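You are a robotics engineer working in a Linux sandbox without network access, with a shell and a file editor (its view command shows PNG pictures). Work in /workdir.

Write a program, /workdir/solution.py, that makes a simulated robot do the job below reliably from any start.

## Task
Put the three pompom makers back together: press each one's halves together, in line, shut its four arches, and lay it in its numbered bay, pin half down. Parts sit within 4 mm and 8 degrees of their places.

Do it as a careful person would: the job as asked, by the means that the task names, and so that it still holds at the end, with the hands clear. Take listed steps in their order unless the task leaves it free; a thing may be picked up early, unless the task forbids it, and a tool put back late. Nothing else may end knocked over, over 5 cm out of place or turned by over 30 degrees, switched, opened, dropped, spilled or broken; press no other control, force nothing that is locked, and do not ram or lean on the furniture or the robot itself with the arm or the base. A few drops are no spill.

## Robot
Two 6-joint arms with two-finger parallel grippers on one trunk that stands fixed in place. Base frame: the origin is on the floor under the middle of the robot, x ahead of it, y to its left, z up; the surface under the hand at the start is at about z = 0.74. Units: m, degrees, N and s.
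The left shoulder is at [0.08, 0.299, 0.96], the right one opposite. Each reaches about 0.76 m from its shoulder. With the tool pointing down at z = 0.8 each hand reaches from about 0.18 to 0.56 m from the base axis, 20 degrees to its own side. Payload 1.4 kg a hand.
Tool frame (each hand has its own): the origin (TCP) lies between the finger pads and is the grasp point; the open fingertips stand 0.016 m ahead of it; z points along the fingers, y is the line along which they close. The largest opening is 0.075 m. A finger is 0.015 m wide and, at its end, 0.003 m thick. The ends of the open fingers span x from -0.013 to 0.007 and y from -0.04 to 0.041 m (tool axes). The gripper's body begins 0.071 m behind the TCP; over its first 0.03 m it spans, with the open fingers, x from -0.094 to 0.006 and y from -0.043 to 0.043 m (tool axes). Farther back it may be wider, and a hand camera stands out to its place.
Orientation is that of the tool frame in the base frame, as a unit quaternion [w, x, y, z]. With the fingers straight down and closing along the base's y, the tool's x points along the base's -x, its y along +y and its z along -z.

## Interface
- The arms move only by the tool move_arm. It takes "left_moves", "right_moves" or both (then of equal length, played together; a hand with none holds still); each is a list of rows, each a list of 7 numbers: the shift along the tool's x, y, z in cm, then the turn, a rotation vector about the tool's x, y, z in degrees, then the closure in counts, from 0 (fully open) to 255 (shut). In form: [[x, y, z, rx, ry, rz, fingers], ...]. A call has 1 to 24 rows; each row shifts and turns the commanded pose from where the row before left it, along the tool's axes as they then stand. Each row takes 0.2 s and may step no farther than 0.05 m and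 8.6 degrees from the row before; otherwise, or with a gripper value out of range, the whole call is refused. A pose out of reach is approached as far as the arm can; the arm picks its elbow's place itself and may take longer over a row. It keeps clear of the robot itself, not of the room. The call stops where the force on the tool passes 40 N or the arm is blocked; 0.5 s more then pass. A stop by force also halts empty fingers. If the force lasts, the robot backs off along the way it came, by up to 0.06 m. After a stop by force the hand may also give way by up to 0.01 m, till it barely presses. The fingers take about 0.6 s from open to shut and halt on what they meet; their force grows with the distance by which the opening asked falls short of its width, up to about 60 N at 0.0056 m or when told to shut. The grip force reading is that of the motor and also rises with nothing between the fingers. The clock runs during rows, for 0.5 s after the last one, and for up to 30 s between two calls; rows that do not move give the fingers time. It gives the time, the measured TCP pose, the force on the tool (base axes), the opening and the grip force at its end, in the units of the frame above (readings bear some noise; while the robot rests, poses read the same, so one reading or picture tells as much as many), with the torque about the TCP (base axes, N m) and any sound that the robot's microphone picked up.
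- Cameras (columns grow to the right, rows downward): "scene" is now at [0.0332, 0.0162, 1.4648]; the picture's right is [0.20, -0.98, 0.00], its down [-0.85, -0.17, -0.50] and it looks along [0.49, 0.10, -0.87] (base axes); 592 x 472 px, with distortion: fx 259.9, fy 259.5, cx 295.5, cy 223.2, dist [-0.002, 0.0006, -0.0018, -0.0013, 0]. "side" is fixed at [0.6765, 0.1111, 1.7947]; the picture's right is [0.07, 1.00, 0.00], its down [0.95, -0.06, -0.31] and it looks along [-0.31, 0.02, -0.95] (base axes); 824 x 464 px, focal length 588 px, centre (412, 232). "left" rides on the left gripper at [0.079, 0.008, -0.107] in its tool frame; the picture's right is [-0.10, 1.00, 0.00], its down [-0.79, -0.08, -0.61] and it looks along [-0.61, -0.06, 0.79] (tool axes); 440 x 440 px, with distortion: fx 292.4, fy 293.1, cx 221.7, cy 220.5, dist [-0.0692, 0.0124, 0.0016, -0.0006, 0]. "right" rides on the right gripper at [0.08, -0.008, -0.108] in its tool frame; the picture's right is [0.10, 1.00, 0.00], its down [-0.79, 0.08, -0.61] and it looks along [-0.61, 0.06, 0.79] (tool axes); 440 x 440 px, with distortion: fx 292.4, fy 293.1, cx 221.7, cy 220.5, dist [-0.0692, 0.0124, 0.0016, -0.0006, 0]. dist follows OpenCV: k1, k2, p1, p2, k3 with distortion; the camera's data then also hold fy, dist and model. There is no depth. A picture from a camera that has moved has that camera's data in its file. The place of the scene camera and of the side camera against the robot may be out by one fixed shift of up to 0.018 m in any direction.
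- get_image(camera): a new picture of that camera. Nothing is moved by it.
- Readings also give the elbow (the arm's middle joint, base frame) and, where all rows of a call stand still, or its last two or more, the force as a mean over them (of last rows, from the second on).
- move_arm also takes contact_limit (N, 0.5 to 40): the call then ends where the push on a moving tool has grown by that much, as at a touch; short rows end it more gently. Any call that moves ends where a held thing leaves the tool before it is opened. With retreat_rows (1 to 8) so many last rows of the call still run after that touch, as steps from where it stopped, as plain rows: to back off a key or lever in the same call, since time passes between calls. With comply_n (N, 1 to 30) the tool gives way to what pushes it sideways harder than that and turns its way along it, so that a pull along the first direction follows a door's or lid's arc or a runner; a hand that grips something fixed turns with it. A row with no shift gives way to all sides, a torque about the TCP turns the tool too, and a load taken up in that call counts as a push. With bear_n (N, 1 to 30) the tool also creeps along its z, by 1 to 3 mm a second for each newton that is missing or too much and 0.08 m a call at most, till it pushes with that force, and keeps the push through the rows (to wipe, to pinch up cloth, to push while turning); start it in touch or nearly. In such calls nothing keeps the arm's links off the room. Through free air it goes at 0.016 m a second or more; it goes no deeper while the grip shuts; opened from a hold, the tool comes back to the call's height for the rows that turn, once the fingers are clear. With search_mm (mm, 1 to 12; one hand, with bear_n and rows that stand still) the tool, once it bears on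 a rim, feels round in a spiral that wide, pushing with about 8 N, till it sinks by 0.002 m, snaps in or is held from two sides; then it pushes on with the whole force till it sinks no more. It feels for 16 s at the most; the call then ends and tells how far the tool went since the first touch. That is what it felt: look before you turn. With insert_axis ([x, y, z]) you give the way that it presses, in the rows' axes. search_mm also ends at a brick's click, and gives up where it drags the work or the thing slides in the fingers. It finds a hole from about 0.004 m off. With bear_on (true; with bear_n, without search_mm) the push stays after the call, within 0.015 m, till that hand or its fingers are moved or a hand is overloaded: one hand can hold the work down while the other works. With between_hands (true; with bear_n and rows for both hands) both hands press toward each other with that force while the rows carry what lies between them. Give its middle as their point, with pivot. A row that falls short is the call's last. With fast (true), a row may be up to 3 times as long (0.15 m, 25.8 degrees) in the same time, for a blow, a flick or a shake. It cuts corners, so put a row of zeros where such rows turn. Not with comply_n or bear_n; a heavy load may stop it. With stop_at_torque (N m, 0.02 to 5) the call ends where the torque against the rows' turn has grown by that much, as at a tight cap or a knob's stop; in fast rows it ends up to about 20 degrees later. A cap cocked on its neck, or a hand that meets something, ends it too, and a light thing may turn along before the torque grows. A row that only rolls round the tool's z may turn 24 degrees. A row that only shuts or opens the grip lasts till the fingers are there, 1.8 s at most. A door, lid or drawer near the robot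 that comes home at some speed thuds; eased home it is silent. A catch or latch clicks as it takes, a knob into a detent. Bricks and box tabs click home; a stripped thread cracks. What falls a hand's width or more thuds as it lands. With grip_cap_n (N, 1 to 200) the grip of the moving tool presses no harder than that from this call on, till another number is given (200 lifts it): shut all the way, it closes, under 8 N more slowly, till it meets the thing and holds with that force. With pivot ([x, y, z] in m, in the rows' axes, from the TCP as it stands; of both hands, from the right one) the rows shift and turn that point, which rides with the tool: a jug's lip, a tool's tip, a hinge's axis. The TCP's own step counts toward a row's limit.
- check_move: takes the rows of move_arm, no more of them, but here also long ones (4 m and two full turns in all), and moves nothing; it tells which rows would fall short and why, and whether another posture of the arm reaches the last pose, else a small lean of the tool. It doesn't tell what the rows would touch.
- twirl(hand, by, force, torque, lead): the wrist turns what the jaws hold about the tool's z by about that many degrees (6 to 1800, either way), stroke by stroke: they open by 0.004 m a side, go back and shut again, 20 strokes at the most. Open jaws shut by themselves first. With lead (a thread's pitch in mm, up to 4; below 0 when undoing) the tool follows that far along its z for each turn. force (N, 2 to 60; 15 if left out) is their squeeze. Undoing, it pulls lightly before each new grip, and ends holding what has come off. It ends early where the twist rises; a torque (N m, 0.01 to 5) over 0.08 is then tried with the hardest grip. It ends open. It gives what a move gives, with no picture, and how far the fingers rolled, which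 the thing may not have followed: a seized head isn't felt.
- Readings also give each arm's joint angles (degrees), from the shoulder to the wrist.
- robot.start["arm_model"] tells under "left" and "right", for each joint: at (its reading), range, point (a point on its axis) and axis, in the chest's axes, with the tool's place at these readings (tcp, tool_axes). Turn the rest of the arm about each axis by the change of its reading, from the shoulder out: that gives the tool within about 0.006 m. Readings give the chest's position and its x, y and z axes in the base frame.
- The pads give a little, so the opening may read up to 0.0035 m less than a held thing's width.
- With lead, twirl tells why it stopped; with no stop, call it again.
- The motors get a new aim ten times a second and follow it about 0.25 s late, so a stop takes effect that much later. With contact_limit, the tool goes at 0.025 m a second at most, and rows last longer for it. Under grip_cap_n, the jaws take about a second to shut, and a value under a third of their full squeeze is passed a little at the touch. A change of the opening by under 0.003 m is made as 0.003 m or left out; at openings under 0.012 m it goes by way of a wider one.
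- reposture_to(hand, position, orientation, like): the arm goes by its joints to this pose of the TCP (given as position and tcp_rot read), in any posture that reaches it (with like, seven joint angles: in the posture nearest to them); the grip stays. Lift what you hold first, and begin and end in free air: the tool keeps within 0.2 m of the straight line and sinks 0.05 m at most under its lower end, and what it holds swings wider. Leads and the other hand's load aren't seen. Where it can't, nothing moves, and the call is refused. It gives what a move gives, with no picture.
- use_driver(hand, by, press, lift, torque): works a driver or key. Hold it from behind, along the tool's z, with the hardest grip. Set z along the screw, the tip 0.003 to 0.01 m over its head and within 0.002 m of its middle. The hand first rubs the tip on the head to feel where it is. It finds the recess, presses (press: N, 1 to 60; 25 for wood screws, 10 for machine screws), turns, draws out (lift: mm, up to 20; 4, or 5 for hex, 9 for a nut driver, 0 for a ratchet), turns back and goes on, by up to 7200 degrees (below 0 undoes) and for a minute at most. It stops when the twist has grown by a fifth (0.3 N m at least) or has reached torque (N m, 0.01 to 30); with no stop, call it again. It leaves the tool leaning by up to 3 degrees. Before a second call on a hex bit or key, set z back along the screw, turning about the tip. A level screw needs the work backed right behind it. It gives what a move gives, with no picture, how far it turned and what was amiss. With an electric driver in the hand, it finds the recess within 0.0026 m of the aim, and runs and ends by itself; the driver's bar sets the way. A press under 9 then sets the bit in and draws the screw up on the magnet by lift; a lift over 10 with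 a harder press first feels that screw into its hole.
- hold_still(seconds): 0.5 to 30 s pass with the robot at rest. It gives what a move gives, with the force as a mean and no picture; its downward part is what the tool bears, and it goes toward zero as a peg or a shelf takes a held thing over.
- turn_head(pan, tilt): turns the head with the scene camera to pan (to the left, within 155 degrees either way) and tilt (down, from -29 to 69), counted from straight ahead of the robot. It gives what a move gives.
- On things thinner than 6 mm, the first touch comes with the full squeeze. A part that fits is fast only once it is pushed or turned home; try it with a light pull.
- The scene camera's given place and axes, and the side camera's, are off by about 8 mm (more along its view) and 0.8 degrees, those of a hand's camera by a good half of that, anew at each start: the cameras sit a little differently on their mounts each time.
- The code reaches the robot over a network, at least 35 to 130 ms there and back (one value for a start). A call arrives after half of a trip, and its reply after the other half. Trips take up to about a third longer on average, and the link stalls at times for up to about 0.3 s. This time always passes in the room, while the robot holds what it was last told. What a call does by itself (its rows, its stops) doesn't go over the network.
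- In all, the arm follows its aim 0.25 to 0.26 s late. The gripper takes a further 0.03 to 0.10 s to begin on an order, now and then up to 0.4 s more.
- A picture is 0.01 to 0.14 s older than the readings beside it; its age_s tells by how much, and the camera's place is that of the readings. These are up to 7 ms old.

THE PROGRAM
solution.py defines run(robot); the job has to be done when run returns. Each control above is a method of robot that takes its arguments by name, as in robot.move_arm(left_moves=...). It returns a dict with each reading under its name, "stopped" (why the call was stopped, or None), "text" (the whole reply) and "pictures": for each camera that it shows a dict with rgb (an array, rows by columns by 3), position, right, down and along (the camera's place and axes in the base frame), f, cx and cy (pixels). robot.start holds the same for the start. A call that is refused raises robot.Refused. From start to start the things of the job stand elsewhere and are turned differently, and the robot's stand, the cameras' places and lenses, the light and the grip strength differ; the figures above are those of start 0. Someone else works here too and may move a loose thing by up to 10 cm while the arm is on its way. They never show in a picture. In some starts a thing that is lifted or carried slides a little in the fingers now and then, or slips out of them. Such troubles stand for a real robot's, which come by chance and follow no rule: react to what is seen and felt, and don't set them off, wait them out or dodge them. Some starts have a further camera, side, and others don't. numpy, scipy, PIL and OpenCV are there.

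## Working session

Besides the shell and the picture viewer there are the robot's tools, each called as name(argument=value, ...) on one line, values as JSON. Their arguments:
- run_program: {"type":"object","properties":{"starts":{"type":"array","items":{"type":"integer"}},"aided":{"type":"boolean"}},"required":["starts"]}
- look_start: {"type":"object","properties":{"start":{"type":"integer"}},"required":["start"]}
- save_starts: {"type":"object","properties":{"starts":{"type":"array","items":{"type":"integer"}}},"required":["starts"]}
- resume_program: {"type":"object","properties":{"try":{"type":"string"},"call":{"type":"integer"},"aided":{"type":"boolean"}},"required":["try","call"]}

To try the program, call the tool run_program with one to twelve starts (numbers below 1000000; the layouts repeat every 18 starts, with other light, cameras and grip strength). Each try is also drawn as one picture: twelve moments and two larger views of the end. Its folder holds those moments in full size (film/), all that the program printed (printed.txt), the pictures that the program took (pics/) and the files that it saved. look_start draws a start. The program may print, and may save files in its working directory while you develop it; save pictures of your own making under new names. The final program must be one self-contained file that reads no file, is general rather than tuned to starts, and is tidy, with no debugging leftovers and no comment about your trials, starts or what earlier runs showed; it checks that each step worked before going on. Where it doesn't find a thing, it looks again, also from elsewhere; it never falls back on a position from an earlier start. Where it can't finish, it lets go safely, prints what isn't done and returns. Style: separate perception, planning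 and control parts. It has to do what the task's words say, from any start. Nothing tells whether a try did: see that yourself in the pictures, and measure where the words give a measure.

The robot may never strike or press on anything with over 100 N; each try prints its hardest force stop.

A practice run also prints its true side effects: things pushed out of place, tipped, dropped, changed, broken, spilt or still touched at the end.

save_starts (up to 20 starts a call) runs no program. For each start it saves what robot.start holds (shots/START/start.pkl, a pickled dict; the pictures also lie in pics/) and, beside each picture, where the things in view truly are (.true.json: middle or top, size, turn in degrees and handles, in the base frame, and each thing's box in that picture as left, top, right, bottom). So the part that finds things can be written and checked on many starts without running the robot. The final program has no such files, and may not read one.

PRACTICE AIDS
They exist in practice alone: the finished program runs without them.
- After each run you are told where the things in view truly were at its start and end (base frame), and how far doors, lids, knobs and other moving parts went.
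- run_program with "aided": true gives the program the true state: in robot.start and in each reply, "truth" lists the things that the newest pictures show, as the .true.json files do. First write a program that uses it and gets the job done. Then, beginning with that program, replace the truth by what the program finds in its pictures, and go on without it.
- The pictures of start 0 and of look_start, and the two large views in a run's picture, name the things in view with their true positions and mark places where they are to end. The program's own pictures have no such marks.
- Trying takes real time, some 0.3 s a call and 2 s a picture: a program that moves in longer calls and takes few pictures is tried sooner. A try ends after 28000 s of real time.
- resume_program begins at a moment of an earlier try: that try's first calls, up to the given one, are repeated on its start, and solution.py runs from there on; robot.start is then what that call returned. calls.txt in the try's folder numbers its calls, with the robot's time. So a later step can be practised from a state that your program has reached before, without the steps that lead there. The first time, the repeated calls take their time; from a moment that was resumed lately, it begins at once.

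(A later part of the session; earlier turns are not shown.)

```bash
cd /workdir; cat src/0_head.py src/1_shapes.py
```

```text
"""Reassembles three pompom makers and lays each in its numbered bay.

Parts of this file: geometry, shapes, perception, calibration, control, planning, job.
Lengths are in metres and angles in radians, unless a name or a comment says otherwise.
Poses are 4 x 4 matrices in the base frame.
"""
from dataclasses import dataclass, replace
from functools import lru_cache
from itertools import product

import cv2
import numpy as np
from scipy import sparse
from scipy.spatial import cKDTree
from scipy.spatial.transform import Rotation

MM = 1e-3
DEG = np.pi / 180
SIZES = (38, 48, 58)
BOARD_TOP = 0.749
TIP = 0.016                     # fingertips ahead of the TCP
MAX_GAP = 0.075


class Setback(Exception):
    """A step did not work; the job looks again and tries anew."""


# =============================================================================================
# Geometry
# =============================================================================================

def rotation(vector):
    return cv2.Rodrigues(np.asarray(vector, float))[0]


def rotation_vector(matrix):
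    return Rotation.from_matrix(matrix[..., :3, :3]).as_rotvec()


def pose(position=(0, 0, 0), axes=np.eye(3)):
    result = np.eye(4)
    result[:3, :3], result[:3, 3] = axes, position
    return result


def shift(x=0.0, y=0.0, z=0.0):
    return pose((x, y, z))


def turn(x=0.0, y=0.0, z=0.0):
    return pose(axes=rotation((x, y, z)))


def level(x, y, z, yaw):
    return shift(x, y, z) @ turn(z=yaw)


def inverse(a):
    return pose(-a[:3, :3].T @ a[:3, 3], a[:3, :3].T)


def apply(a, points):
    return np.asarray(points, float) @ a[:3, :3].T + a[:3, 3]


def apply_all(poses, points):
    return points @ poses[..., :3, :3].swapaxes(-1, -2) + poses[..., None, :3, 3]


def raised(a, height):
    return shift(z=height) @ a


def difference(a, b):
    """Shift and rotation vector, in base axes, that take pose a to pose b."""
    turned = rotation_vector(b[..., :3, :3] @ a[..., :3, :3].swapaxes(-1, -2))
    return np.concatenate([b[..., :3, 3] - a[..., :3, 3], turned], -1)


def displaced(a, change):
    return pose(a[:3, 3] + change[:3], rotation(change[3:6]) @ a[:3, :3])


def distance(a, b):
    return np.linalg.norm(a[:3, 3] - b[:3, 3])


def yaw_of(a):
    return np.arctan2(a[..., 1, 0], a[..., 0, 0])


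def heading_of(tools):
    """The direction in which a tool's camera looks, seen from above."""
    return np.arctan2(-tools[..., 1, 0], -tools[..., 0, 0])


def tilt_of(a):
    return np.arccos(np.clip(a[2, 2], -1, 1))


def levelled(a):
    return level(*a[:3, 3], yaw_of(a))


def wrap(angle, period=2 * np.pi):
    return (angle + period / 2) % period - period / 2


def polar(radius, angle):
    return np.stack([radius * np.cos(angle), radius * np.sin(angle)], -1)


def ramp(values, start, end):
    return np.clip((values - start) / (end - start), 0, 1).astype(np.float32)


def tool_down(yaw=0.0, pitch=0.0, roll=0.0):
    """Fingers down, closing along y; pitch leans the hand back, roll leans it to the right."""
    return turn(z=yaw) @ turn(y=-pitch) @ turn(x=roll) @ turn(y=np.pi)


# =============================================================================================
# Shapes (drawn in millimetres)
# =============================================================================================

HUB, ARCH, STEEL, PRINT, WOOD, FINGER = range(6)
LABEL = {38: 6, 48: 7, 58: 8}
HOLDER = (0, "holder")          # things are named (size, kind)
HALF_HEIGHT = 16 * MM           # a half's origin lies in the plane where the halves meet
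REST = {"pin": HALF_HEIGHT, "socket": 0.0, "maker": HALF_HEIGHT, "holder": 0.0}      # origin over the underside
WIDE_OPEN = 169 * DEG
BOARD_HALF, HOLDER_HALF = np.array([180, 440]) * MM, np.array([69, 107]) * MM
BAY_FLOOR, HOLDER_TOP = 7 * MM, 20.4 * MM
BAY_PLACE = {38: (9 * MM, 74 * MM), 48: (9 * MM, 10 * MM), 58: (9 * MM, -64 * MM)}


@dataclass(frozen=True)
class Mesh:
    """Triangles with a material and a link each; link k > 0 turns about hinges[k - 1]."""
    faces: np.ndarray
    material: np.ndarray
    link: np.ndarray
    hinges: np.ndarray


def build_mesh(pieces, hinges=()):
    counts = [len(faces) for faces, _, _ in pieces]
    return Mesh(np.concatenate([p[0] for p in pieces]) * MM, np.repeat([p[1] for p in pieces], counts),
                np.repeat([p[2] for p in pieces], counts), np.reshape(hinges, (-1, 3)) * MM)


def loft(rings, endless=False):
    """Outward-facing triangles between successive closed rings."""
    rings = np.asarray(rings, float)
    k, n, _ = rings.shape
    i, j = np.meshgrid(np.arange(k if endless else k - 1), np.arange(n), indexing="ij")
    a, b, c, d = i * n + j, i * n + (j + 1) % n, (i + 1) % k * n + (j + 1) % n, (i + 1) % k * n + j
    corners = np.concatenate([np.stack([a, b, c], -1), np.stack([a, c, d], -1)])
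    faces = [rings.reshape(-1, 3)[corners.reshape(-1, 3)]]
    for ring in () if endless else (rings[0], rings[-1][::-1]):
        faces.append(np.stack([np.roll(ring, -1, 0), ring, np.broadcast_to(ring.mean(0), ring.shape)], 1))
    faces = np.concatenate(faces)
    return faces if np.linalg.det(faces).sum() > 0 else faces[:, ::-1]


def at_height(outline, z):
    return np.c_[outline, np.full(len(outline), z)]


def lathe(profile, x=0.0, sides=14):
    around = np.arange(sides) * 2 * np.pi / sides
    return loft([at_height(polar(radius, around) + (x, 0), z) for radius, z in profile])


def wall(xs, inner, outer, bottom, top):
    return loft([[(x, a, bottom), (x, b, bottom), (x, b, top), (x, a, top)]
                 for x, a, b in np.broadcast(xs, inner, outer)])


def block(low, high, cells):
    faces = []
    for k, (side, order) in product(range(3), ((high, 1), (low, -1))):
        i, j = (k + 1) % 3, (k + 2) % 3
        grid = np.full((cells[i] + 1, cells[j] + 1, 3), float(side[k]))
        grid[..., i] = np.linspace(low[i], high[i], cells[i] + 1)[:, None]
        grid[..., j] = np.linspace(low[j], high[j], cells[j] + 1)
        a, b, c, d = grid[:-1, :-1], grid[1:, :-1], grid[1:, 1:], grid[:-1, 1:]
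        both = np.concatenate([np.stack([a, b, c], 2), np.stack([a, c, d], 2)])
        faces.append(both.reshape(-1, 3, 3)[:, ::order])
    return np.concatenate(faces)


def hinge_reach(size):
    """From the middle of a maker to a hinge."""
    return (size / 2 + 10) * MM


def disc_width(size):
    return 0.746 * size * MM


def hub_faces(size):
    """One end of the bar and one side of the pierced disc."""
    h = hinge_reach(size) / MM
    width = np.r_[np.linspace(0.133 * size, 5.25, 9), 4.7, 3.15, 0.8]
    faces = [wall(np.r_[np.linspace(0, h, 9), h + 2.4, h + 4.2, h + 5.25], -width, width, 0, 3)]
    for first, middle, last in ((10, 50, 70), (70, 90, 110), (110, 130, 170)):
        around = np.linspace(first, last, 13) * DEG
        rim = polar(size * (0.373 - 0.0175 * (1 - np.abs(np.cos(6 * around))) ** 1.5), around)
        rim = np.r_[rim, rim[-1:] * 0.75, rim[-1:] * 0.5, [[0, 0]], rim[:1] * 0.5, rim[:1] * 0.75]
        centre = polar(0.258 * size, middle * DEG)
        hole = centre + 0.056 * size * (rim - centre) / np.linalg.norm(rim - centre, axis=1)[:, None]
        rings = [at_height(rim, 0.4), at_height(rim, 2.55), at_height(hole, 2.55), at_height(hole, 0.4)]
        faces.append(loft(rings, endless=True))
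    return np.concatenate(faces)


def arch_faces(size):
    """A shut arch: the trough, the arm to the hinge at +x, the barrel and the catch."""
    h, outer, inner = hinge_reach(size) / MM, size / 2 + 0.58, 0.198 * size
    across = polar(1, np.linspace(0, np.pi, 11)).round(9)
    across = np.sign(across) * np.abs(across) ** 0.35
    profile = np.r_[across * ((outer - inner) / 2, 7.55), across[::-1] * ((outer - inner) / 2 - 2.1, 6.55)]
    profile += (outer + inner) / 2, 8.3
    trough = loft([np.c_[polar(profile[:, 0], a) + (0, 0.52), profile[:, 1]] for a in np.linspace(0, np.pi, 17)])
    catch_x = np.r_[np.linspace(inner, h - 6.3, 5), h + np.array([-3.5, 0.5, 4.8, 9.9])]
    catch_y = np.r_[[0.62] * 5, 4.9, 5.5, 4.65, 6.8]
    catch = wall(catch_x, catch_y, catch_y + np.r_[[2.3] * 5, [1.7] * 4], 3.8, 15.35)
    arm = wall(np.linspace(-h, -inner, 6), 0.62, 2.92, 3.8, 15.35)
    return np.concatenate([trough, catch, arm, lathe([(4.95, 3.8), (4.95, 15.35)], -h)]) * (-1, -1, 1)


def half_pieces(size, socket, first_link=1):
    h = hinge_reach(size) / MM
    pieces = [(lathe([(6.4, 2.9), (5, 5.5), (3.65, 16)]), HUB, 0), (lathe([(3.5, -0.05), (3.5, 0.1)], sides=8), PRINT, 0)]
    if not socket:
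        pieces.append((lathe([(1.35, 16), (1.35, 24.3), (0.7, 25.3)], sides=8), STEEL, 0))
    for link, sign in enumerate((1, -1), first_link):
        pieces += [(hub_faces(size) * (sign, sign, 1), HUB, 0), (arch_faces(size) * (sign, sign, 1), ARCH, link),
                   (lathe([(2, -0.2), (2, 16.05)], sign * h, 10), STEEL, 0)]
    if socket:
        return [(((0, 0, 16) + faces * (1, 1, -1))[:, ::-1], material, link) for faces, material, link in pieces]
    return [(faces - (0, 0, 16), material, link) for faces, material, link in pieces]


@lru_cache(None)
def part_mesh(size, kind):
    """A "pin" half, a "socket" half or a whole "maker". An arch's angle is 0 when shut."""
    h = hinge_reach(size) / MM
    hinges = [(h, 0, 0), (-h, 0, 0)]
    if kind == "maker":
        return build_mesh(half_pieces(size, False) + half_pieces(size, True, 3), hinges * 2)
    return build_mesh(half_pieces(size, kind == "socket"), hinges)


@lru_cache(None)
def holder_mesh():
    top, floor, pieces, edge = HOLDER_TOP / MM, BAY_FLOOR / MM, [], 107
    for size in SIZES:
        x, y = np.divide(BAY_PLACE[size], MM)
        near, far, right, left = x - size / 2 - 23.1, x + size / 2 + 23.1, y - size / 2 - 2.3, y + size / 2 + 2.3
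        pieces += [(block((-69, left, 0), (69, edge, top), (8, 1, 2)), WOOD, 0),
                   (block((-69, right, 0), (near, left, top), (2, 3, 2)), WOOD, 0),
                   (block((far, right, 0), (69, left, top), (1, 3, 2)), WOOD, 0),
                   (block((near, right, 0), (far, left, floor), (8, 5, 1)), HUB, 0),
                   (block((-65.6, y - 18.1, top), (-47.2, y + 18.1, top + 0.1), (4, 6, 1)), LABEL[size], 0)]
        edge = right
    return build_mesh(pieces + [(block((-69, -107, 0), (69, edge, top), (8, 1, 2)), WOOD, 0)])


def title(name):
    return "holder" if name == HOLDER else f"{name[0]} mm {name[1]}" + " half" * (name[1] != "maker")


def bay_pose(holder, size):
    """Where a maker lies in its bay."""
    return levelled(holder) @ shift(*BAY_PLACE[size], BAY_FLOOR + HALF_HEIGHT)


def finger_mesh(gap):
    """The two wedge-shaped fingers in the tool frame."""
    z = np.r_[16, 15, 13, 10, np.linspace(5, -50, 12)]
    rounding = np.r_[4.45, 2.2, 0.7, [0] * 13]
    front = np.interp(z, (-50, 16), (10.6, 8.2)) - rounding
    back = np.interp(z, (-50, 16), (-51.6, -5.25)) + rounding
    thick = np.interp(z, (-50, -20, 0, 13, 16), (19, 7.4, 3.35, 2.05, 0.4))
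    one = loft([[(a, 0, h), ((2 * a + b) / 3, 0, h), ((a + 2 * b) / 3, 0, h), (b, 0, h), (b, t, h), (a, t, h), (a, t / 2, h)]
                for a, b, t, h in zip(front, back, thick, z)]) + (0, gap / MM / 2, 0)
    return build_mesh([(one, FINGER, 0), ((one * (1, -1, 1))[:, ::-1], FINGER, 0)])


def box_corners(xs, ys, zs):
    return np.array(list(product(xs, ys, zs)), float) * MM


class Body:
    """A mesh at a pose, with the angles of its arches."""

    def __init__(self, mesh, place, angles=()):
        self.mesh, self.pose, self.angles = mesh, place.copy(), np.array(angles, float)

    def at(self, place):
        return Body(self.mesh, place, self.angles)

    def facing(self, yaw):
        """The same part, described so that its x axis points to the side of this direction."""
        if abs(wrap(yaw_of(self.pose) - yaw)) <= np.pi / 2:
            return self
        return Body(self.mesh, self.pose @ turn(z=np.pi), self.angles.reshape(-1, 2)[:, ::-1].ravel())

    def faces(self):
        faces = self.mesh.faces.copy()
        for link, (angle, hinge) in enumerate(zip(self.angles, self.mesh.hinges), 1):
            own = self.mesh.link == link
            faces[own] = (faces[own] - hinge) @ rotation((0, 0, angle)).T + hinge
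        return apply(self.pose, faces)

    def motion(self, points, links):
        """How points on these links move with shift, rotation and arch angles."""
        rates = np.zeros((len(points), 6 + len(self.angles), 3))
        rates[:, :3] = np.eye(3)
        rates[:, 3:6] = np.cross(np.eye(3), (points - self.pose[:3, 3])[:, None])
        for link, hinge in enumerate(apply(self.pose, self.mesh.hinges), 1):
            rates[links == link, 5 + link] = np.cross(self.pose[:3, 2], points[links == link] - hinge)
        return rates

    def change_from(self, other):
        return np.r_[difference(other.pose, self.pose), self.angles - other.angles]

    def changed(self, change):
        return Body(self.mesh, displaced(self.pose, change), self.angles + change[6:])


def joined(size, pin, socket):
    """The maker that these halves form, where the socket half is."""
    return Body(part_mesh(size, "maker"), socket.pose, np.r_[pin.facing(yaw_of(socket.pose)).angles, socket.angles])


def company(things, name):
    """The things that this one lies on or under."""
    def together(a, b):
        if a == HOLDER:
            return (np.abs(apply(inverse(things[a].pose), things[b].pose[:3, 3])[:2]) < HOLDER_HALF + 0.01).all()
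        return together(b, a) if b == HOLDER else distance(things[a].pose, things[b].pose) < 0.04

    return [other for other in things if other != name and together(name, other)]


def laden_holder(things, without=None):
    """The holder and the parts in it as one rigid body."""
    holder = things[HOLDER]
    faces, material = [holder_mesh().faces], [holder_mesh().material]
    for name in set(company(things, HOLDER)) - {without}:
        faces.append(apply(inverse(holder.pose), things[name].faces()))
        material.append(np.where(things[name].mesh.material == ARCH, LABEL[name[0]], things[name].mesh.material))
    material = np.concatenate(material)
    return Body(Mesh(np.concatenate(faces), material, 0 * material, np.zeros((0, 3))), holder.pose)
```

```bash
cd /workdir; cat src/2_fit.py
```

```text
# =============================================================================================
# Perception: fitting shapes to a picture
# =============================================================================================

OPPONENT = np.float32([[0.33, 0.33, 0.33], [1, 0, -1], [-0.5, 1, -0.5]])
NEAR_TO_FINE = ((3, 4), (2, 3), (1, 10))                  # pixel size, iterations
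MIDDLE_TO_FINE = ((4, 8), (2, 8), (1, 10))
COARSE_TO_FINE = ((6, 6), (3, 6), (2, 4), (1, 10))
FAR_TO_FINE = ((10, 6),) + COARSE_TO_FINE
ONLY_FINE = ((2, 12), (1, 10))


def blur(image, sigma):
    return cv2.GaussianBlur(image, (0, 0), sigma)


def colour_traits(rgb):
    """Greenness, blueness and lightness; a change of light shifts them alike for all colours."""
    log = np.log(rgb + 8)
    return np.stack([log[..., 1] - log[..., 0], log[..., 2] - log[..., 1], log.mean(-1)], -1)


def camera_pose(picture):
    u, _, v = np.linalg.svd(np.array([picture["right"], picture["down"], picture["along"]], float).T)
    return pose(picture["position"], u @ v)


class View:
    """An undistorted picture with its camera and the pixels that are of use."""

    def __init__(self, picture, camera):
        self.camera = camera
        self.focal = np.array([picture["f"], picture.get("fy", picture["f"])])
        self.centre = np.array([picture["cx"], picture["cy"]])
        lens = np.array([[self.focal[0], 0, self.centre[0]], [0, self.focal[1], self.centre[1]], [0, 0, 1]])
        self.size = np.array(picture["rgb"].shape[1::-1])
        maps = cv2.initUndistortRectifyMap(lens, np.array(picture.get("dist", [0] * 5), float), None, lens,
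                                           tuple(self.size), cv2.CV_32FC1)
        self.image = cv2.remap(np.float32(picture["rgb"]), *maps, cv2.INTER_CUBIC, None, cv2.BORDER_REPLICATE).clip(0, 255)
        self.usable = cv2.remap(np.ones(self.image.shape[:2], np.float32), *maps, cv2.INTER_NEAREST)
        self.fingers, self.clear_of_fingers = [], np.ones_like(self.usable)

    def project(self, points):
        local = apply(inverse(self.camera), points)
        depth = np.maximum(local[..., 2:], 1e-3)
        return local[..., :2] / depth * self.focal + self.centre, depth[..., 0]

    def hide(self, corners, mask=None):
        """Leaves out whatever lies behind the convex solid with these corners."""
        steps = np.linspace(0, 1, 6)[:, None, None, None]
        pixels, depth = self.project((corners[:, None] * steps + corners * (1 - steps)).reshape(-1, 3))
        if (depth > 0.015).sum() > 2:
            cv2.fillConvexPoly(self.usable if mask is None else mask, cv2.convexHull(np.int32(pixels[depth > 0.015])), 0)

    def hide_body(self, body):
        cv2.polylines(self.usable, list(np.int32(self.project(body.faces())[0])), True, 0, 9)


def rasterise(pixels, depth, width, height):
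    """Index of the nearest triangle (-1 for none) and its inverse depth at each pixel."""
    def spans(first, count):
        return np.arange(count.sum()) - np.repeat(np.cumsum(count) - count - first, count)

    def safe(divisor):
        return np.where(np.abs(divisor) < 1e-9, 1e-9, divisor)

    def whole(values, limit):
        return np.clip(np.ceil(values), 0, limit).astype(int)

    top = whole(pixels[..., 1].min(1), height)
    rows = whole(pixels[..., 1].max(1), height) - top
    face, y = np.repeat(np.arange(len(pixels)), rows), spans(top, rows)
    a = pixels[face]
    b = np.roll(a, 1, 1)
    along = (y[:, None] - a[..., 1]) / safe(b[..., 1] - a[..., 1])
    crossing, x = (along >= 0) & (along <= 1), a[..., 0] + along * (b[..., 0] - a[..., 0])
    left = whole(np.where(crossing, x, 1e9).min(1), width)
    count = np.maximum(whole(np.where(crossing, x, -1e9).max(1), width) - left, 0)
    corners = np.dstack([pixels, 1 / depth])
    normal = np.cross(corners[:, 1] - corners[:, 0], corners[:, 2] - corners[:, 0])
    slope = -normal[:, :2] / safe(normal[:, 2:])
    offset = corners[:, 0, 2] - (slope * pixels[:, 0]).sum(1)
    x = spans(left, count)
    nearness = np.repeat(offset[face] + slope[face, 1] * y, count) + np.repeat(slope[face, 0], count) * x
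    keys = (np.clip(nearness, 0, 1e3) * 1e5).astype(np.int64) << 16 | np.repeat(face + 1, count)
    buffer = np.zeros(width * height, np.int64)
    np.maximum.at(buffer, np.repeat(y * width, count) + x, keys)
    buffer = buffer.reshape(height, width)
    return (buffer & 65535) - 1, (buffer >> 16) * 1e-5


class Patch:
    """The part of a view around some bodies, at a given pixel size."""

    def __init__(self, view, bodies, scale):
        pixels, depth = view.project(np.concatenate([body.faces()[:, 0] for body in bodies]))
        pixels, margin = pixels[depth > 0.02], 10 + 4 * scale
        if not len(pixels):
            raise Setback("the thing is behind the camera")
        self.view, self.scale = view, scale
        self.corner = np.clip(pixels.min(0) - margin, 0, view.size).astype(int)
        self.width, self.height = (np.clip(pixels.max(0) + margin, 0, view.size).astype(int) - self.corner) // scale
        if min(self.width, self.height) < 4:
            raise Setback("the thing is out of view")
        window = np.s_[self.corner[1]:self.corner[1] + self.height * scale, self.corner[0]:self.corner[0] + self.width * scale]
        self.image = blur(self.shrink(view.image[window]), 0.55 if scale == 1 else 0.9)
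        self.usable = self.shrink(view.usable[window])
        self.softness = 0.8 if scale == 1 else 1.0

    def shrink(self, image):
        return cv2.resize(image, (self.width, self.height), interpolation=cv2.INTER_AREA)


class Rendering:
    """Bodies drawn into a patch at twice its resolution, in the colours that the patch shows there."""

    def __init__(self, patch, bodies):
        self.patch, self.bodies = patch, bodies
        self._draw()
        self._paint()

    def _draw(self):
        patch, view = self.patch, self.patch.view
        faces = np.concatenate([body.faces() for body in self.bodies])
        normals = np.cross(faces[:, 1] - faces[:, 0], faces[:, 2] - faces[:, 0])
        pixels, depth = view.project(faces)
        facing = np.flatnonzero(((normals * (faces[:, 0] - view.camera[:3, 3])).sum(1) < -1e-14) & (depth.min(1) > 0.02))
        samples = (pixels[facing] - patch.corner + 0.5) * 2 / patch.scale - 0.5
        ids, self.nearness = rasterise(samples, depth[facing], 2 * patch.width, 2 * patch.height)
        shown = np.bincount(ids.ravel() + 1, minlength=len(facing) + 1)[1:] > 0
        if shown.sum() < 10:
            raise Setback("the thing is out of view")
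        self.ids = np.r_[0, np.cumsum(shown)][ids + 1]
        shown = facing[shown]
        self.centres = faces[shown].mean(1)
        self.normals = normals[shown] / np.linalg.norm(normals[shown], axis=1)[:, None]
        self.owner = np.repeat(np.arange(len(self.bodies)), [len(body.mesh.faces) for body in self.bodies])[shown]
        self.material = np.concatenate([body.mesh.material for body in self.bodies])[shown]
        self.link = np.concatenate([body.mesh.link for body in self.bodies])[shown]

    def _paint(self):
        """Faces of one material that lie near each other and face the same way share their colour."""
        patch, fine = self.patch, self.patch.scale == 1
        cover = blur(patch.shrink(np.float32(self.ids > 0)), patch.softness)
        bare, reach = ((cover < 0.04) * patch.usable)[..., None], 2.0 if fine else 5.0
        self.background = ((blur(patch.image * bare, reach) + 0.003 * blur(patch.image * bare, 10) + 1e-6 * patch.image.mean((0, 1)))
                           / (blur(bare, reach) + 0.003 * blur(bare, 10) + 1e-6)[..., None])
        rows, columns = np.nonzero(self.ids)
        face, pixel = self.ids[rows, columns] - 1, rows // 2 * patch.width + columns // 2
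        gather = sparse.csr_matrix((patch.usable.ravel()[pixel] + np.float32(1e-4), (face, pixel)),
                                   shape=(len(self.centres), patch.width * patch.height))
        traits = np.float32(np.c_[self.normals / (0.3 if fine else 0.8), (self.centres - self.centres.mean(0)) / (0.015 if fine else 0.06)])
        kinds = self.material + 16 * self.owner
        share = []
        for kind in np.unique(kinds):
            own = np.flatnonzero(kinds == kind)
            norm = (traits[own] ** 2).sum(1) / 2
            likeness = np.exp(traits[own] @ traits[own].T - norm[:, None] - norm) + 1e-4
            share.append((own, likeness / (likeness @ np.asarray(gather[own].sum(1)))))
        self.colours, residual = np.zeros((len(self.centres) + 1, 3), np.float32), patch.image
        for _ in range(3):
            sums = gather @ residual.reshape(-1, 3)
            for own, weights in share:
                self.colours[own + 1] = (self.colours[own + 1] + weights @ sums[own]).clip(0, 255)
            self.image = blur(patch.shrink(self.colours[self.ids]), patch.softness) + (1 - cover)[..., None] * self.background
            residual = patch.image - self.image

    def zone(self, chosen):
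        """How far each usable pixel is covered by the chosen faces."""
        return self.patch.shrink(np.float32(np.r_[False, chosen][self.ids])) * self.patch.usable

    def sensitivity(self, count):
        """Change of each pixel's opponent colours with each freedom of the first bodies."""
        patch, view = self.patch, self.patch.view
        rates = []
        for index, body in enumerate(self.bodies[:count]):
            rates.append(body.motion(self.centres, self.link) * (self.owner == index)[:, None, None])
        rates = np.concatenate(rates, 1) @ view.camera[:3, :3]
        local = apply(inverse(view.camera), self.centres)[:, None]
        flow = np.float32((rates[..., :2] - rates[..., 2:] * local[..., :2] / local[..., 2:]) / local[..., 2:] * view.focal / patch.scale)
        total = 0
        for axis, (down, right) in enumerate(((0, 1), (1, 0))):
            y, x = np.nonzero(self.ids[:2 * patch.height - down, :2 * patch.width - right] != self.ids[down:, right:])
            a, b, behind = self.ids[y, x], self.ids[y + down, x + right], self.background[y // 2, x // 2]
            step = np.where(a[:, None] > 0, self.colours[a], behind) - np.where(b[:, None] > 0, self.colours[b], behind)
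            front = np.where(self.nearness[y, x] > self.nearness[y + down, x + right], a, b) - 1
            change = flow[front, :, axis, None] * (step @ OPPONENT.T)[:, None] / 4
            pixel = np.r_[y // 2 * patch.width + x // 2, (y + down) // 2 * patch.width + (x + right) // 2]
            spread = sparse.csr_matrix((np.ones(len(pixel), np.float32), (pixel, np.tile(np.arange(len(a)), 2))),
                                       shape=(patch.width * patch.height, len(a)))
            total = total + spread @ change.reshape(len(a), flow.shape[1] * 3)
        total = blur(total.reshape(patch.height, patch.width, -1), patch.softness)
        return total.reshape(patch.width * patch.height, -1, 3), flow

    def agreement(self, owner):
        """Share of the picture's fine structure around a body that the rendering explains."""
        near = (blur(self.zone(self.owner == owner), 1.5) > 0.08) & (blur(self.patch.usable, 1.5) > 0.9)
        seen, drawn = (((image - blur(image, 2.5)) @ OPPONENT.T)[near] for image in (blur(self.patch.image, 0.7), blur(self.image, 0.7)))
        return float((seen * drawn).sum() / np.sqrt((seen ** 2).sum() * (drawn ** 2).sum() + 1e-9))

    def tints(self, owner):
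        """Colour traits that the picture shows on a body, for each (material, link) of which enough shows."""
        tints, own = {}, self.owner == owner
        for material, link in set(zip(self.material[own], self.link[own])):
            weight = self.zone(own & (self.material == material) & (self.link == link)) ** 4
            if weight.sum() > 12:
                tints[material, link] = colour_traits(np.tensordot(weight, self.patch.image, 2) / weight.sum())
        return tints


@dataclass
class Fit:
    body: Body
    covariance: np.ndarray
    agreement: float
    tints: dict


def freedom(body, slide=0.015, rise=0.015, tilt=0.08, spin=0.08, swing=0.2):
    """How far a body and its arches may be from a guess."""
    return np.r_[slide, slide, rise, tilt, tilt, spin, [swing] * len(body.angles)]


def fit_bodies(view, guesses, still=(), stages=COARSE_TO_FINE, freedoms=None):
    """Moves the guessed bodies, as far as their freedoms allow, till their rendering matches the view."""
    freedoms = freedoms or [freedom(body) for body in guesses]
    stiffness, ends = np.concatenate(freedoms) ** -2.0, np.cumsum([len(f) for f in freedoms])
    bodies = list(guesses)
    for scale, iterations in stages:
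        patch = Patch(view, bodies, scale)
        for _ in range(iterations):
            drawn = Rendering(patch, bodies + list(still) + view.fingers)
            slopes, flow = drawn.sensitivity(len(bodies))
            residual = (patch.image - drawn.image) @ OPPONENT.T
            if scale == 1:
                residual -= 0.8 * blur(residual, 4)
            active = np.flatnonzero(blur(drawn.zone(drawn.owner < len(bodies)), 1.3) * patch.usable > 0.02)
            if len(active) < 20:
                raise Setback("the thing is hidden")
            gain = 1 / (blur(np.maximum(patch.image, drawn.image).mean(2), 2).ravel()[active] + 40)
            misfit = ((residual.reshape(-1, 3)[active] * gain[:, None]) ** 2).sum(1)
            noise = np.percentile(misfit, 75) + 1e-6
            weight = gain * np.sqrt(patch.usable.ravel()[active] / (1 + misfit / (noise * (6 if scale == 1 else 20))) / (10 * noise))
            rows = np.float64(slopes[active] * weight[:, None, None]).transpose(1, 0, 2).reshape(len(stiffness), -1)
            strayed = np.concatenate([body.change_from(guess) for body, guess in zip(bodies, guesses)])
            covariance = np.linalg.inv(rows @ rows.T + np.diag(stiffness))
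            step = 1.4 * covariance @ (rows @ (residual.reshape(-1, 3)[active] * weight[:, None]).ravel() - stiffness * strayed)
            bodies = [body.changed(change) for body, change in zip(bodies, np.split(step, ends))]
            moved = np.linalg.norm(np.einsum("fpa,p->fa", flow, step), axis=1)[drawn.owner < len(bodies)]
            if np.sqrt(np.mean(moved ** 2)) < (0.03 if scale == 1 else 0.06):
                break
    return [Fit(body, covariance[end - len(free):end, end - len(free):end], drawn.agreement(index), drawn.tints(index))
            for index, (body, free, end) in enumerate(zip(bodies, freedoms, ends))]


def best_fits(view, guesses, freedoms, schedules, still=(), enough=0.75):
    """Tries one schedule of pixel sizes after another till the first body fits well."""
    tried = []
    for stages in schedules:
        tried.append(fit_bodies(view, guesses, still, stages, freedoms))
        if tried[-1][0].agreement > enough or any(np.abs(tried[-1][0].body.change_from(fits[0].body)).max() < 3e-3 for fits in tried[:-1]):
            break
    return max(tried, key=lambda fits: fits[0].agreement)
```

```bash
cd /workdir; cat src/3_find.py
```

```text
# =============================================================================================
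# Perception: finding things by their colour and outline
# =============================================================================================

CELL = 2 * MM
YAW_STEP = 5 * DEG
ARCH_COLOUR = {38: "white", 48: "teal", 58: "blue"}


def rectangle(x, y, half_x, half_y):
    return np.array([[[x - half_x, y - half_y], [x + half_x, y - half_y], [x + half_x, y + half_y], [x - half_x, y + half_y]]])


def stencil(outlines, yaw, reach):
    """The area of these flat polygons, turned by yaw, on a grid of cells around their origin."""
    cells = int(reach / CELL)
    mask = np.zeros((2 * cells + 1, 2 * cells + 1), np.uint8)
    for outline in (outlines @ rotation((0, 0, yaw))[:2, :2].T / CELL + cells)[..., ::-1]:
        cv2.fillConvexPoly(mask, np.int32(outline * 16), 1, shift=4)
    return mask


def contrast_kernel(mask):
    """Mean inside the mask's edge less the mean in a band around it."""
    away, within = (cv2.distanceTransform(area, cv2.DIST_L2, 3) for area in (1 - mask, mask))
    inside, band = (within > 0) & (within < 12), (away > 1.5) & (away < 6)
    return np.float32(inside / inside.sum() - band / band.sum())


def response(evidence, kernel):
    return cv2.filter2D(evidence, -1, kernel, borderType=cv2.BORDER_CONSTANT)


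def peaks(score, count):
    score = score.copy()
    for _ in range(count):
        cell = np.unravel_index(np.argmax(score), score.shape)
        yield float(score[cell]), cell
        cv2.circle(score, (int(cell[1]), int(cell[0])), int(0.025 / CELL), -9, -1)


@lru_cache(None)
def part_kernels(size):
    """Kernels for the hub at each yaw and for an arch, about its hinge, at each direction."""
    mesh = part_mesh(size, "pin")
    upward = np.cross(mesh.faces[:, 1] - mesh.faces[:, 0], mesh.faces[:, 2] - mesh.faces[:, 0])[:, 2] > 1e-10
    hub, arch = mesh.faces[upward & (mesh.link == 0), :, :2], mesh.faces[upward & (mesh.link == 1), :, :2] - mesh.hinges[0, :2]
    reach = hinge_reach(size)
    return ([contrast_kernel(stencil(hub, yaw, reach + 0.02)) for yaw in np.arange(0, np.pi, YAW_STEP)],
            [contrast_kernel(stencil(arch, yaw, 2 * reach + 0.025)) for yaw in np.arange(0, 2 * np.pi, YAW_STEP)])


def grid(low, high, height):
    xs, ys = (np.arange(a, b, CELL) for a, b in zip(low, high))
    return np.stack(np.meshgrid(xs, ys, [height], indexing="ij"), -1)[:, :, 0]


def laid_flat(view, points):
    """Colour traits at a grid of points, and how sharply each is seen (0 for not at all)."""
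    pixels, depth = view.project(points)
    pixels = np.float32(pixels.clip(-9, 9999))
    softened = blur(view.image, max(0.3, 0.4 * CELL * view.focal[0] / max(np.median(depth), 0.3)))
    seen = np.uint8(cv2.remap(view.usable * view.clear_of_fingers, pixels, None, cv2.INTER_NEAREST) * (depth > 0.02))
    sharpness = ramp(cv2.distanceTransform(seen, cv2.DIST_L2, 3), 1, 20) * np.maximum(depth, 0.02) ** -3.0
    return colour_traits(cv2.remap(softened, pixels, None, cv2.INTER_LINEAR)), np.float32(sharpness)


def on_board(board, points, margin=0.0):
    return (np.abs(apply(inverse(board), points)[..., :2]) < BOARD_HALF - margin).all(-1)


def find_board(view):
    """Score and pose of the brown work board."""
    points = grid((0.1, -0.85), (0.9, 0.85), BOARD_TOP)
    traits, sharpness = laid_flat(view, points)
    redness = -traits[..., 0] - traits[..., 1]
    brown = ramp(redness, *np.percentile(redness[sharpness > 0], (30, 90))) * (sharpness > 0)
    found = []
    for yaw in np.arange(-10, 11, 2) * DEG:
        (score, cell), = peaks(response(brown, contrast_kernel(stencil(rectangle(0, 0, *BOARD_HALF), yaw, 0.49))), 1)
        found.append((score, level(*points[cell], yaw)))
    return max(found, key=lambda entry: entry[0])


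class TopView:
    """Views laid flat at the height of the parts and merged, as evidence for each colour."""

    def __init__(self, views, board, height=BOARD_TOP + 0.012):
        self.points = grid(board[:2, 3] - BOARD_HALF - 0.14, board[:2, 3] + BOARD_HALF + 0.14, height)
        self.off_limits = ~on_board(board, self.points, np.array([-0.035, -0.1]))
        self.colours, self.sharpness = dict.fromkeys(("white", "teal", "blue", "grey", "wood"), 0), {}
        for view in views:
            traits, sharpness = laid_flat(view, self.points)
            inside = (sharpness > 0) & on_board(board, self.points, 0.02)
            if inside.sum() > 500:
                for name, evidence in self._classify(traits, inside).items():
                    self.colours[name] = self.colours[name] + evidence * sharpness ** 4
                self.sharpness[view] = sharpness
        if not self.sharpness:
            raise Setback("the board is not in view")
        total = sum(sharpness ** 4 for sharpness in self.sharpness.values()) + 1e-6
        self.colours = {name: evidence / total for name, evidence in self.colours.items()}

    @staticmethod
    def _classify(traits, inside):
        """Colours are judged against the bare board around them, so the light does not matter."""
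        usual = np.median(traits[inside], 0)
        bare = np.float32(inside & (np.abs(traits - usual) < (0.1, 0.08, 0.7)).all(2))
        around = (blur(traits * bare[..., None], 12) + 0.02 * usual) / (blur(bare, 12) + 0.02)[..., None]
        green, blue, light = np.moveaxis(traits - around, 2, 0)
        colours = {"blue": ramp(blue, 0.35, 0.7), "wood": ramp(usual[1] - traits[..., 1], 0.05, 0.14)}
        colours["teal"] = ramp(green, 0.4, 0.75) * (1 - colours["blue"])
        plain = ramp(green + blue, 0.12, 0.32) * (1 - colours["blue"]) * (1 - colours["teal"])
        return colours | {"white": plain * ramp(light, -0.05, 0.3), "grey": plain * ramp(light, 0.3, 0.05)}

    def rule_out_behind(self, holder):
        local = apply(inverse(holder), self.points)
        self.off_limits |= (local[..., 0] > HOLDER_HALF[0] - 0.02) & (np.abs(local[..., 1]) < HOLDER_HALF[1] + 0.01)

    def best_view(self, body):
        cells = np.rint((body.faces()[::20, 0, :2] - self.points[0, 0, :2]) / CELL).astype(int)
        cells = tuple(cells.clip(0, np.subtract(self.points.shape[:2], 1)).T)
        return max(self.sharpness, key=lambda view: np.mean(self.sharpness[view][cells] ** 0.2))

    def find_parts(self, size, count, openings=(WIDE_OPEN,)):
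        """The best places for a half or a maker: (score, x, y, yaw, arch angles)."""
        hubs, arches = part_kernels(size)
        margin = int(hinge_reach(size) / CELL) + 2
        arches = [np.pad(response(self.colours[ARCH_COLOUR[size]], kernel), margin) for kernel in arches]
        rows, columns = self.points.shape[:2]

        def swings(index, end, cells=np.s_[:, :]):
            row, column = np.rint(polar(hinge_reach(size) / CELL, index * YAW_STEP + end * np.pi)).astype(int) + margin
            directions = np.rint(index + (np.array(openings) + end * np.pi) / YAW_STEP).astype(int) % len(arches)
            return np.array([arches[d][row:row + rows, column:column + columns][cells] for d in directions])

        scores = []
        for index, kernel in enumerate(hubs):
            hub, arms = response(self.colours["grey"], kernel), swings(index, 0).max(0) + swings(index, 1).max(0)
            scores.append((hub + arms + np.minimum(hub, arms)) / 4)
        found = []
        for score, cell in peaks(np.max(scores, 0) - self.off_limits, count):
            index = int(np.argmax([layer[cell] for layer in scores]))
            angles = [openings[np.argmax(swings(index, end, cell))] for end in (0, 1)]
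            found.append((score, *self.points[cell][:2], index * YAW_STEP, angles))
        return found

    def find_holder(self):
        """The likeliest pose of the holder, by its wood and its three labels."""
        shapes = [("wood", rectangle(0, 0, *HOLDER_HALF), 1 / 2)]
        shapes += [(ARCH_COLOUR[size], rectangle(-0.0565, BAY_PLACE[size][1], 0.009, 0.018), 1 / 6) for size in SIZES]
        found = []
        for yaw in np.arange(-60 * DEG, 61 * DEG, YAW_STEP):
            (score, cell), = peaks(sum(weight * response(self.colours[colour], contrast_kernel(stencil(outline, yaw, 0.145)))
                                       for colour, outline, weight in shapes) - self.off_limits, 1)
            found.append((score, level(*self.points[cell][:2], BOARD_TOP, yaw)))
        return max(found, key=lambda entry: entry[0])[1]


# =============================================================================================
# Perception: telling what a thing is
# =============================================================================================

ANY_OPENING = tuple(np.arange(0, 171, 10) * DEG)


@dataclass
class Sighting:
    name: tuple
    view: View
    fit: Fit


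def colour_match(tint, size):
    """How well a tint, taken against the grey hub, goes with the colour of this size (0 to 1)."""
    green, blue, light = tint
    if ARCH_COLOUR[size] == "white":
        return ramp(light, -0.05, 0.25) * ramp(green + blue, -0.22, -0.1) * ramp(max(green, blue), 0.3, 0.15)
    return ramp(green, 0.15, 0.45) * ramp(blue, 0.35, 0.2) if ARCH_COLOUR[size] == "teal" else ramp(blue, 0.15, 0.4)


def arch_colour_match(fit, size):
    """The mean match of the arches that show."""
    arches = [tint for (material, _), tint in fit.tints.items() if material == ARCH and (HUB, 0) in fit.tints]
    return np.mean([colour_match(tint - fit.tints[HUB, 0], size) for tint in arches] or 0)


def convincing(fit, name, least=0.62):
    if name == HOLDER:
        return fit.agreement > 0.4
    return fit.agreement > least and arch_colour_match(fit, name[0]) > 0.35


def sight(top, name, guess, still=(), **limits):
    """A sighting of the named thing close to a guess, or None."""
    view = top.best_view(guess)
    schedules = (NEAR_TO_FINE, MIDDLE_TO_FINE, ONLY_FINE)[:3 if name == HOLDER else 1 + (distance(view.camera, guess.pose) < 0.3)]
    try:
        fit, = best_fits(view, [guess], [freedom(guess, **limits)], schedules, still, 0.86)
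    except Setback:
        return None
    sunk = abs(fit.body.change_from(guess)[2]) > 1.2 * limits["rise"] + 2 * MM
    return Sighting(name, view, fit) if convincing(fit, name) and not sunk else None


def best_of(sightings):
    return max(filter(None, sightings), key=lambda sighting: sighting.fit.agreement, default=None)


def recognise_parts(top, size, kinds, openings, taken):
    """At each likely place that is not taken, the kind of part that fits best."""
    for score, x, y, yaw, angles in top.find_parts(size, 6, openings):
        guesses = {kind: Body(part_mesh(size, kind), level(x, y, BOARD_TOP + REST[kind], yaw), angles * (1 + (kind == "maker")))
                   for kind in kinds}
        if score > 0.14 and all(np.hypot(x - place[0, 3], y - place[1, 3]) > 0.03 for place in taken):
            yield best_of(sight(top, (size, kind), guess, slide=0.01, rise=0.008, tilt=0.05, swing=0.08) for kind, guess in guesses.items())
```

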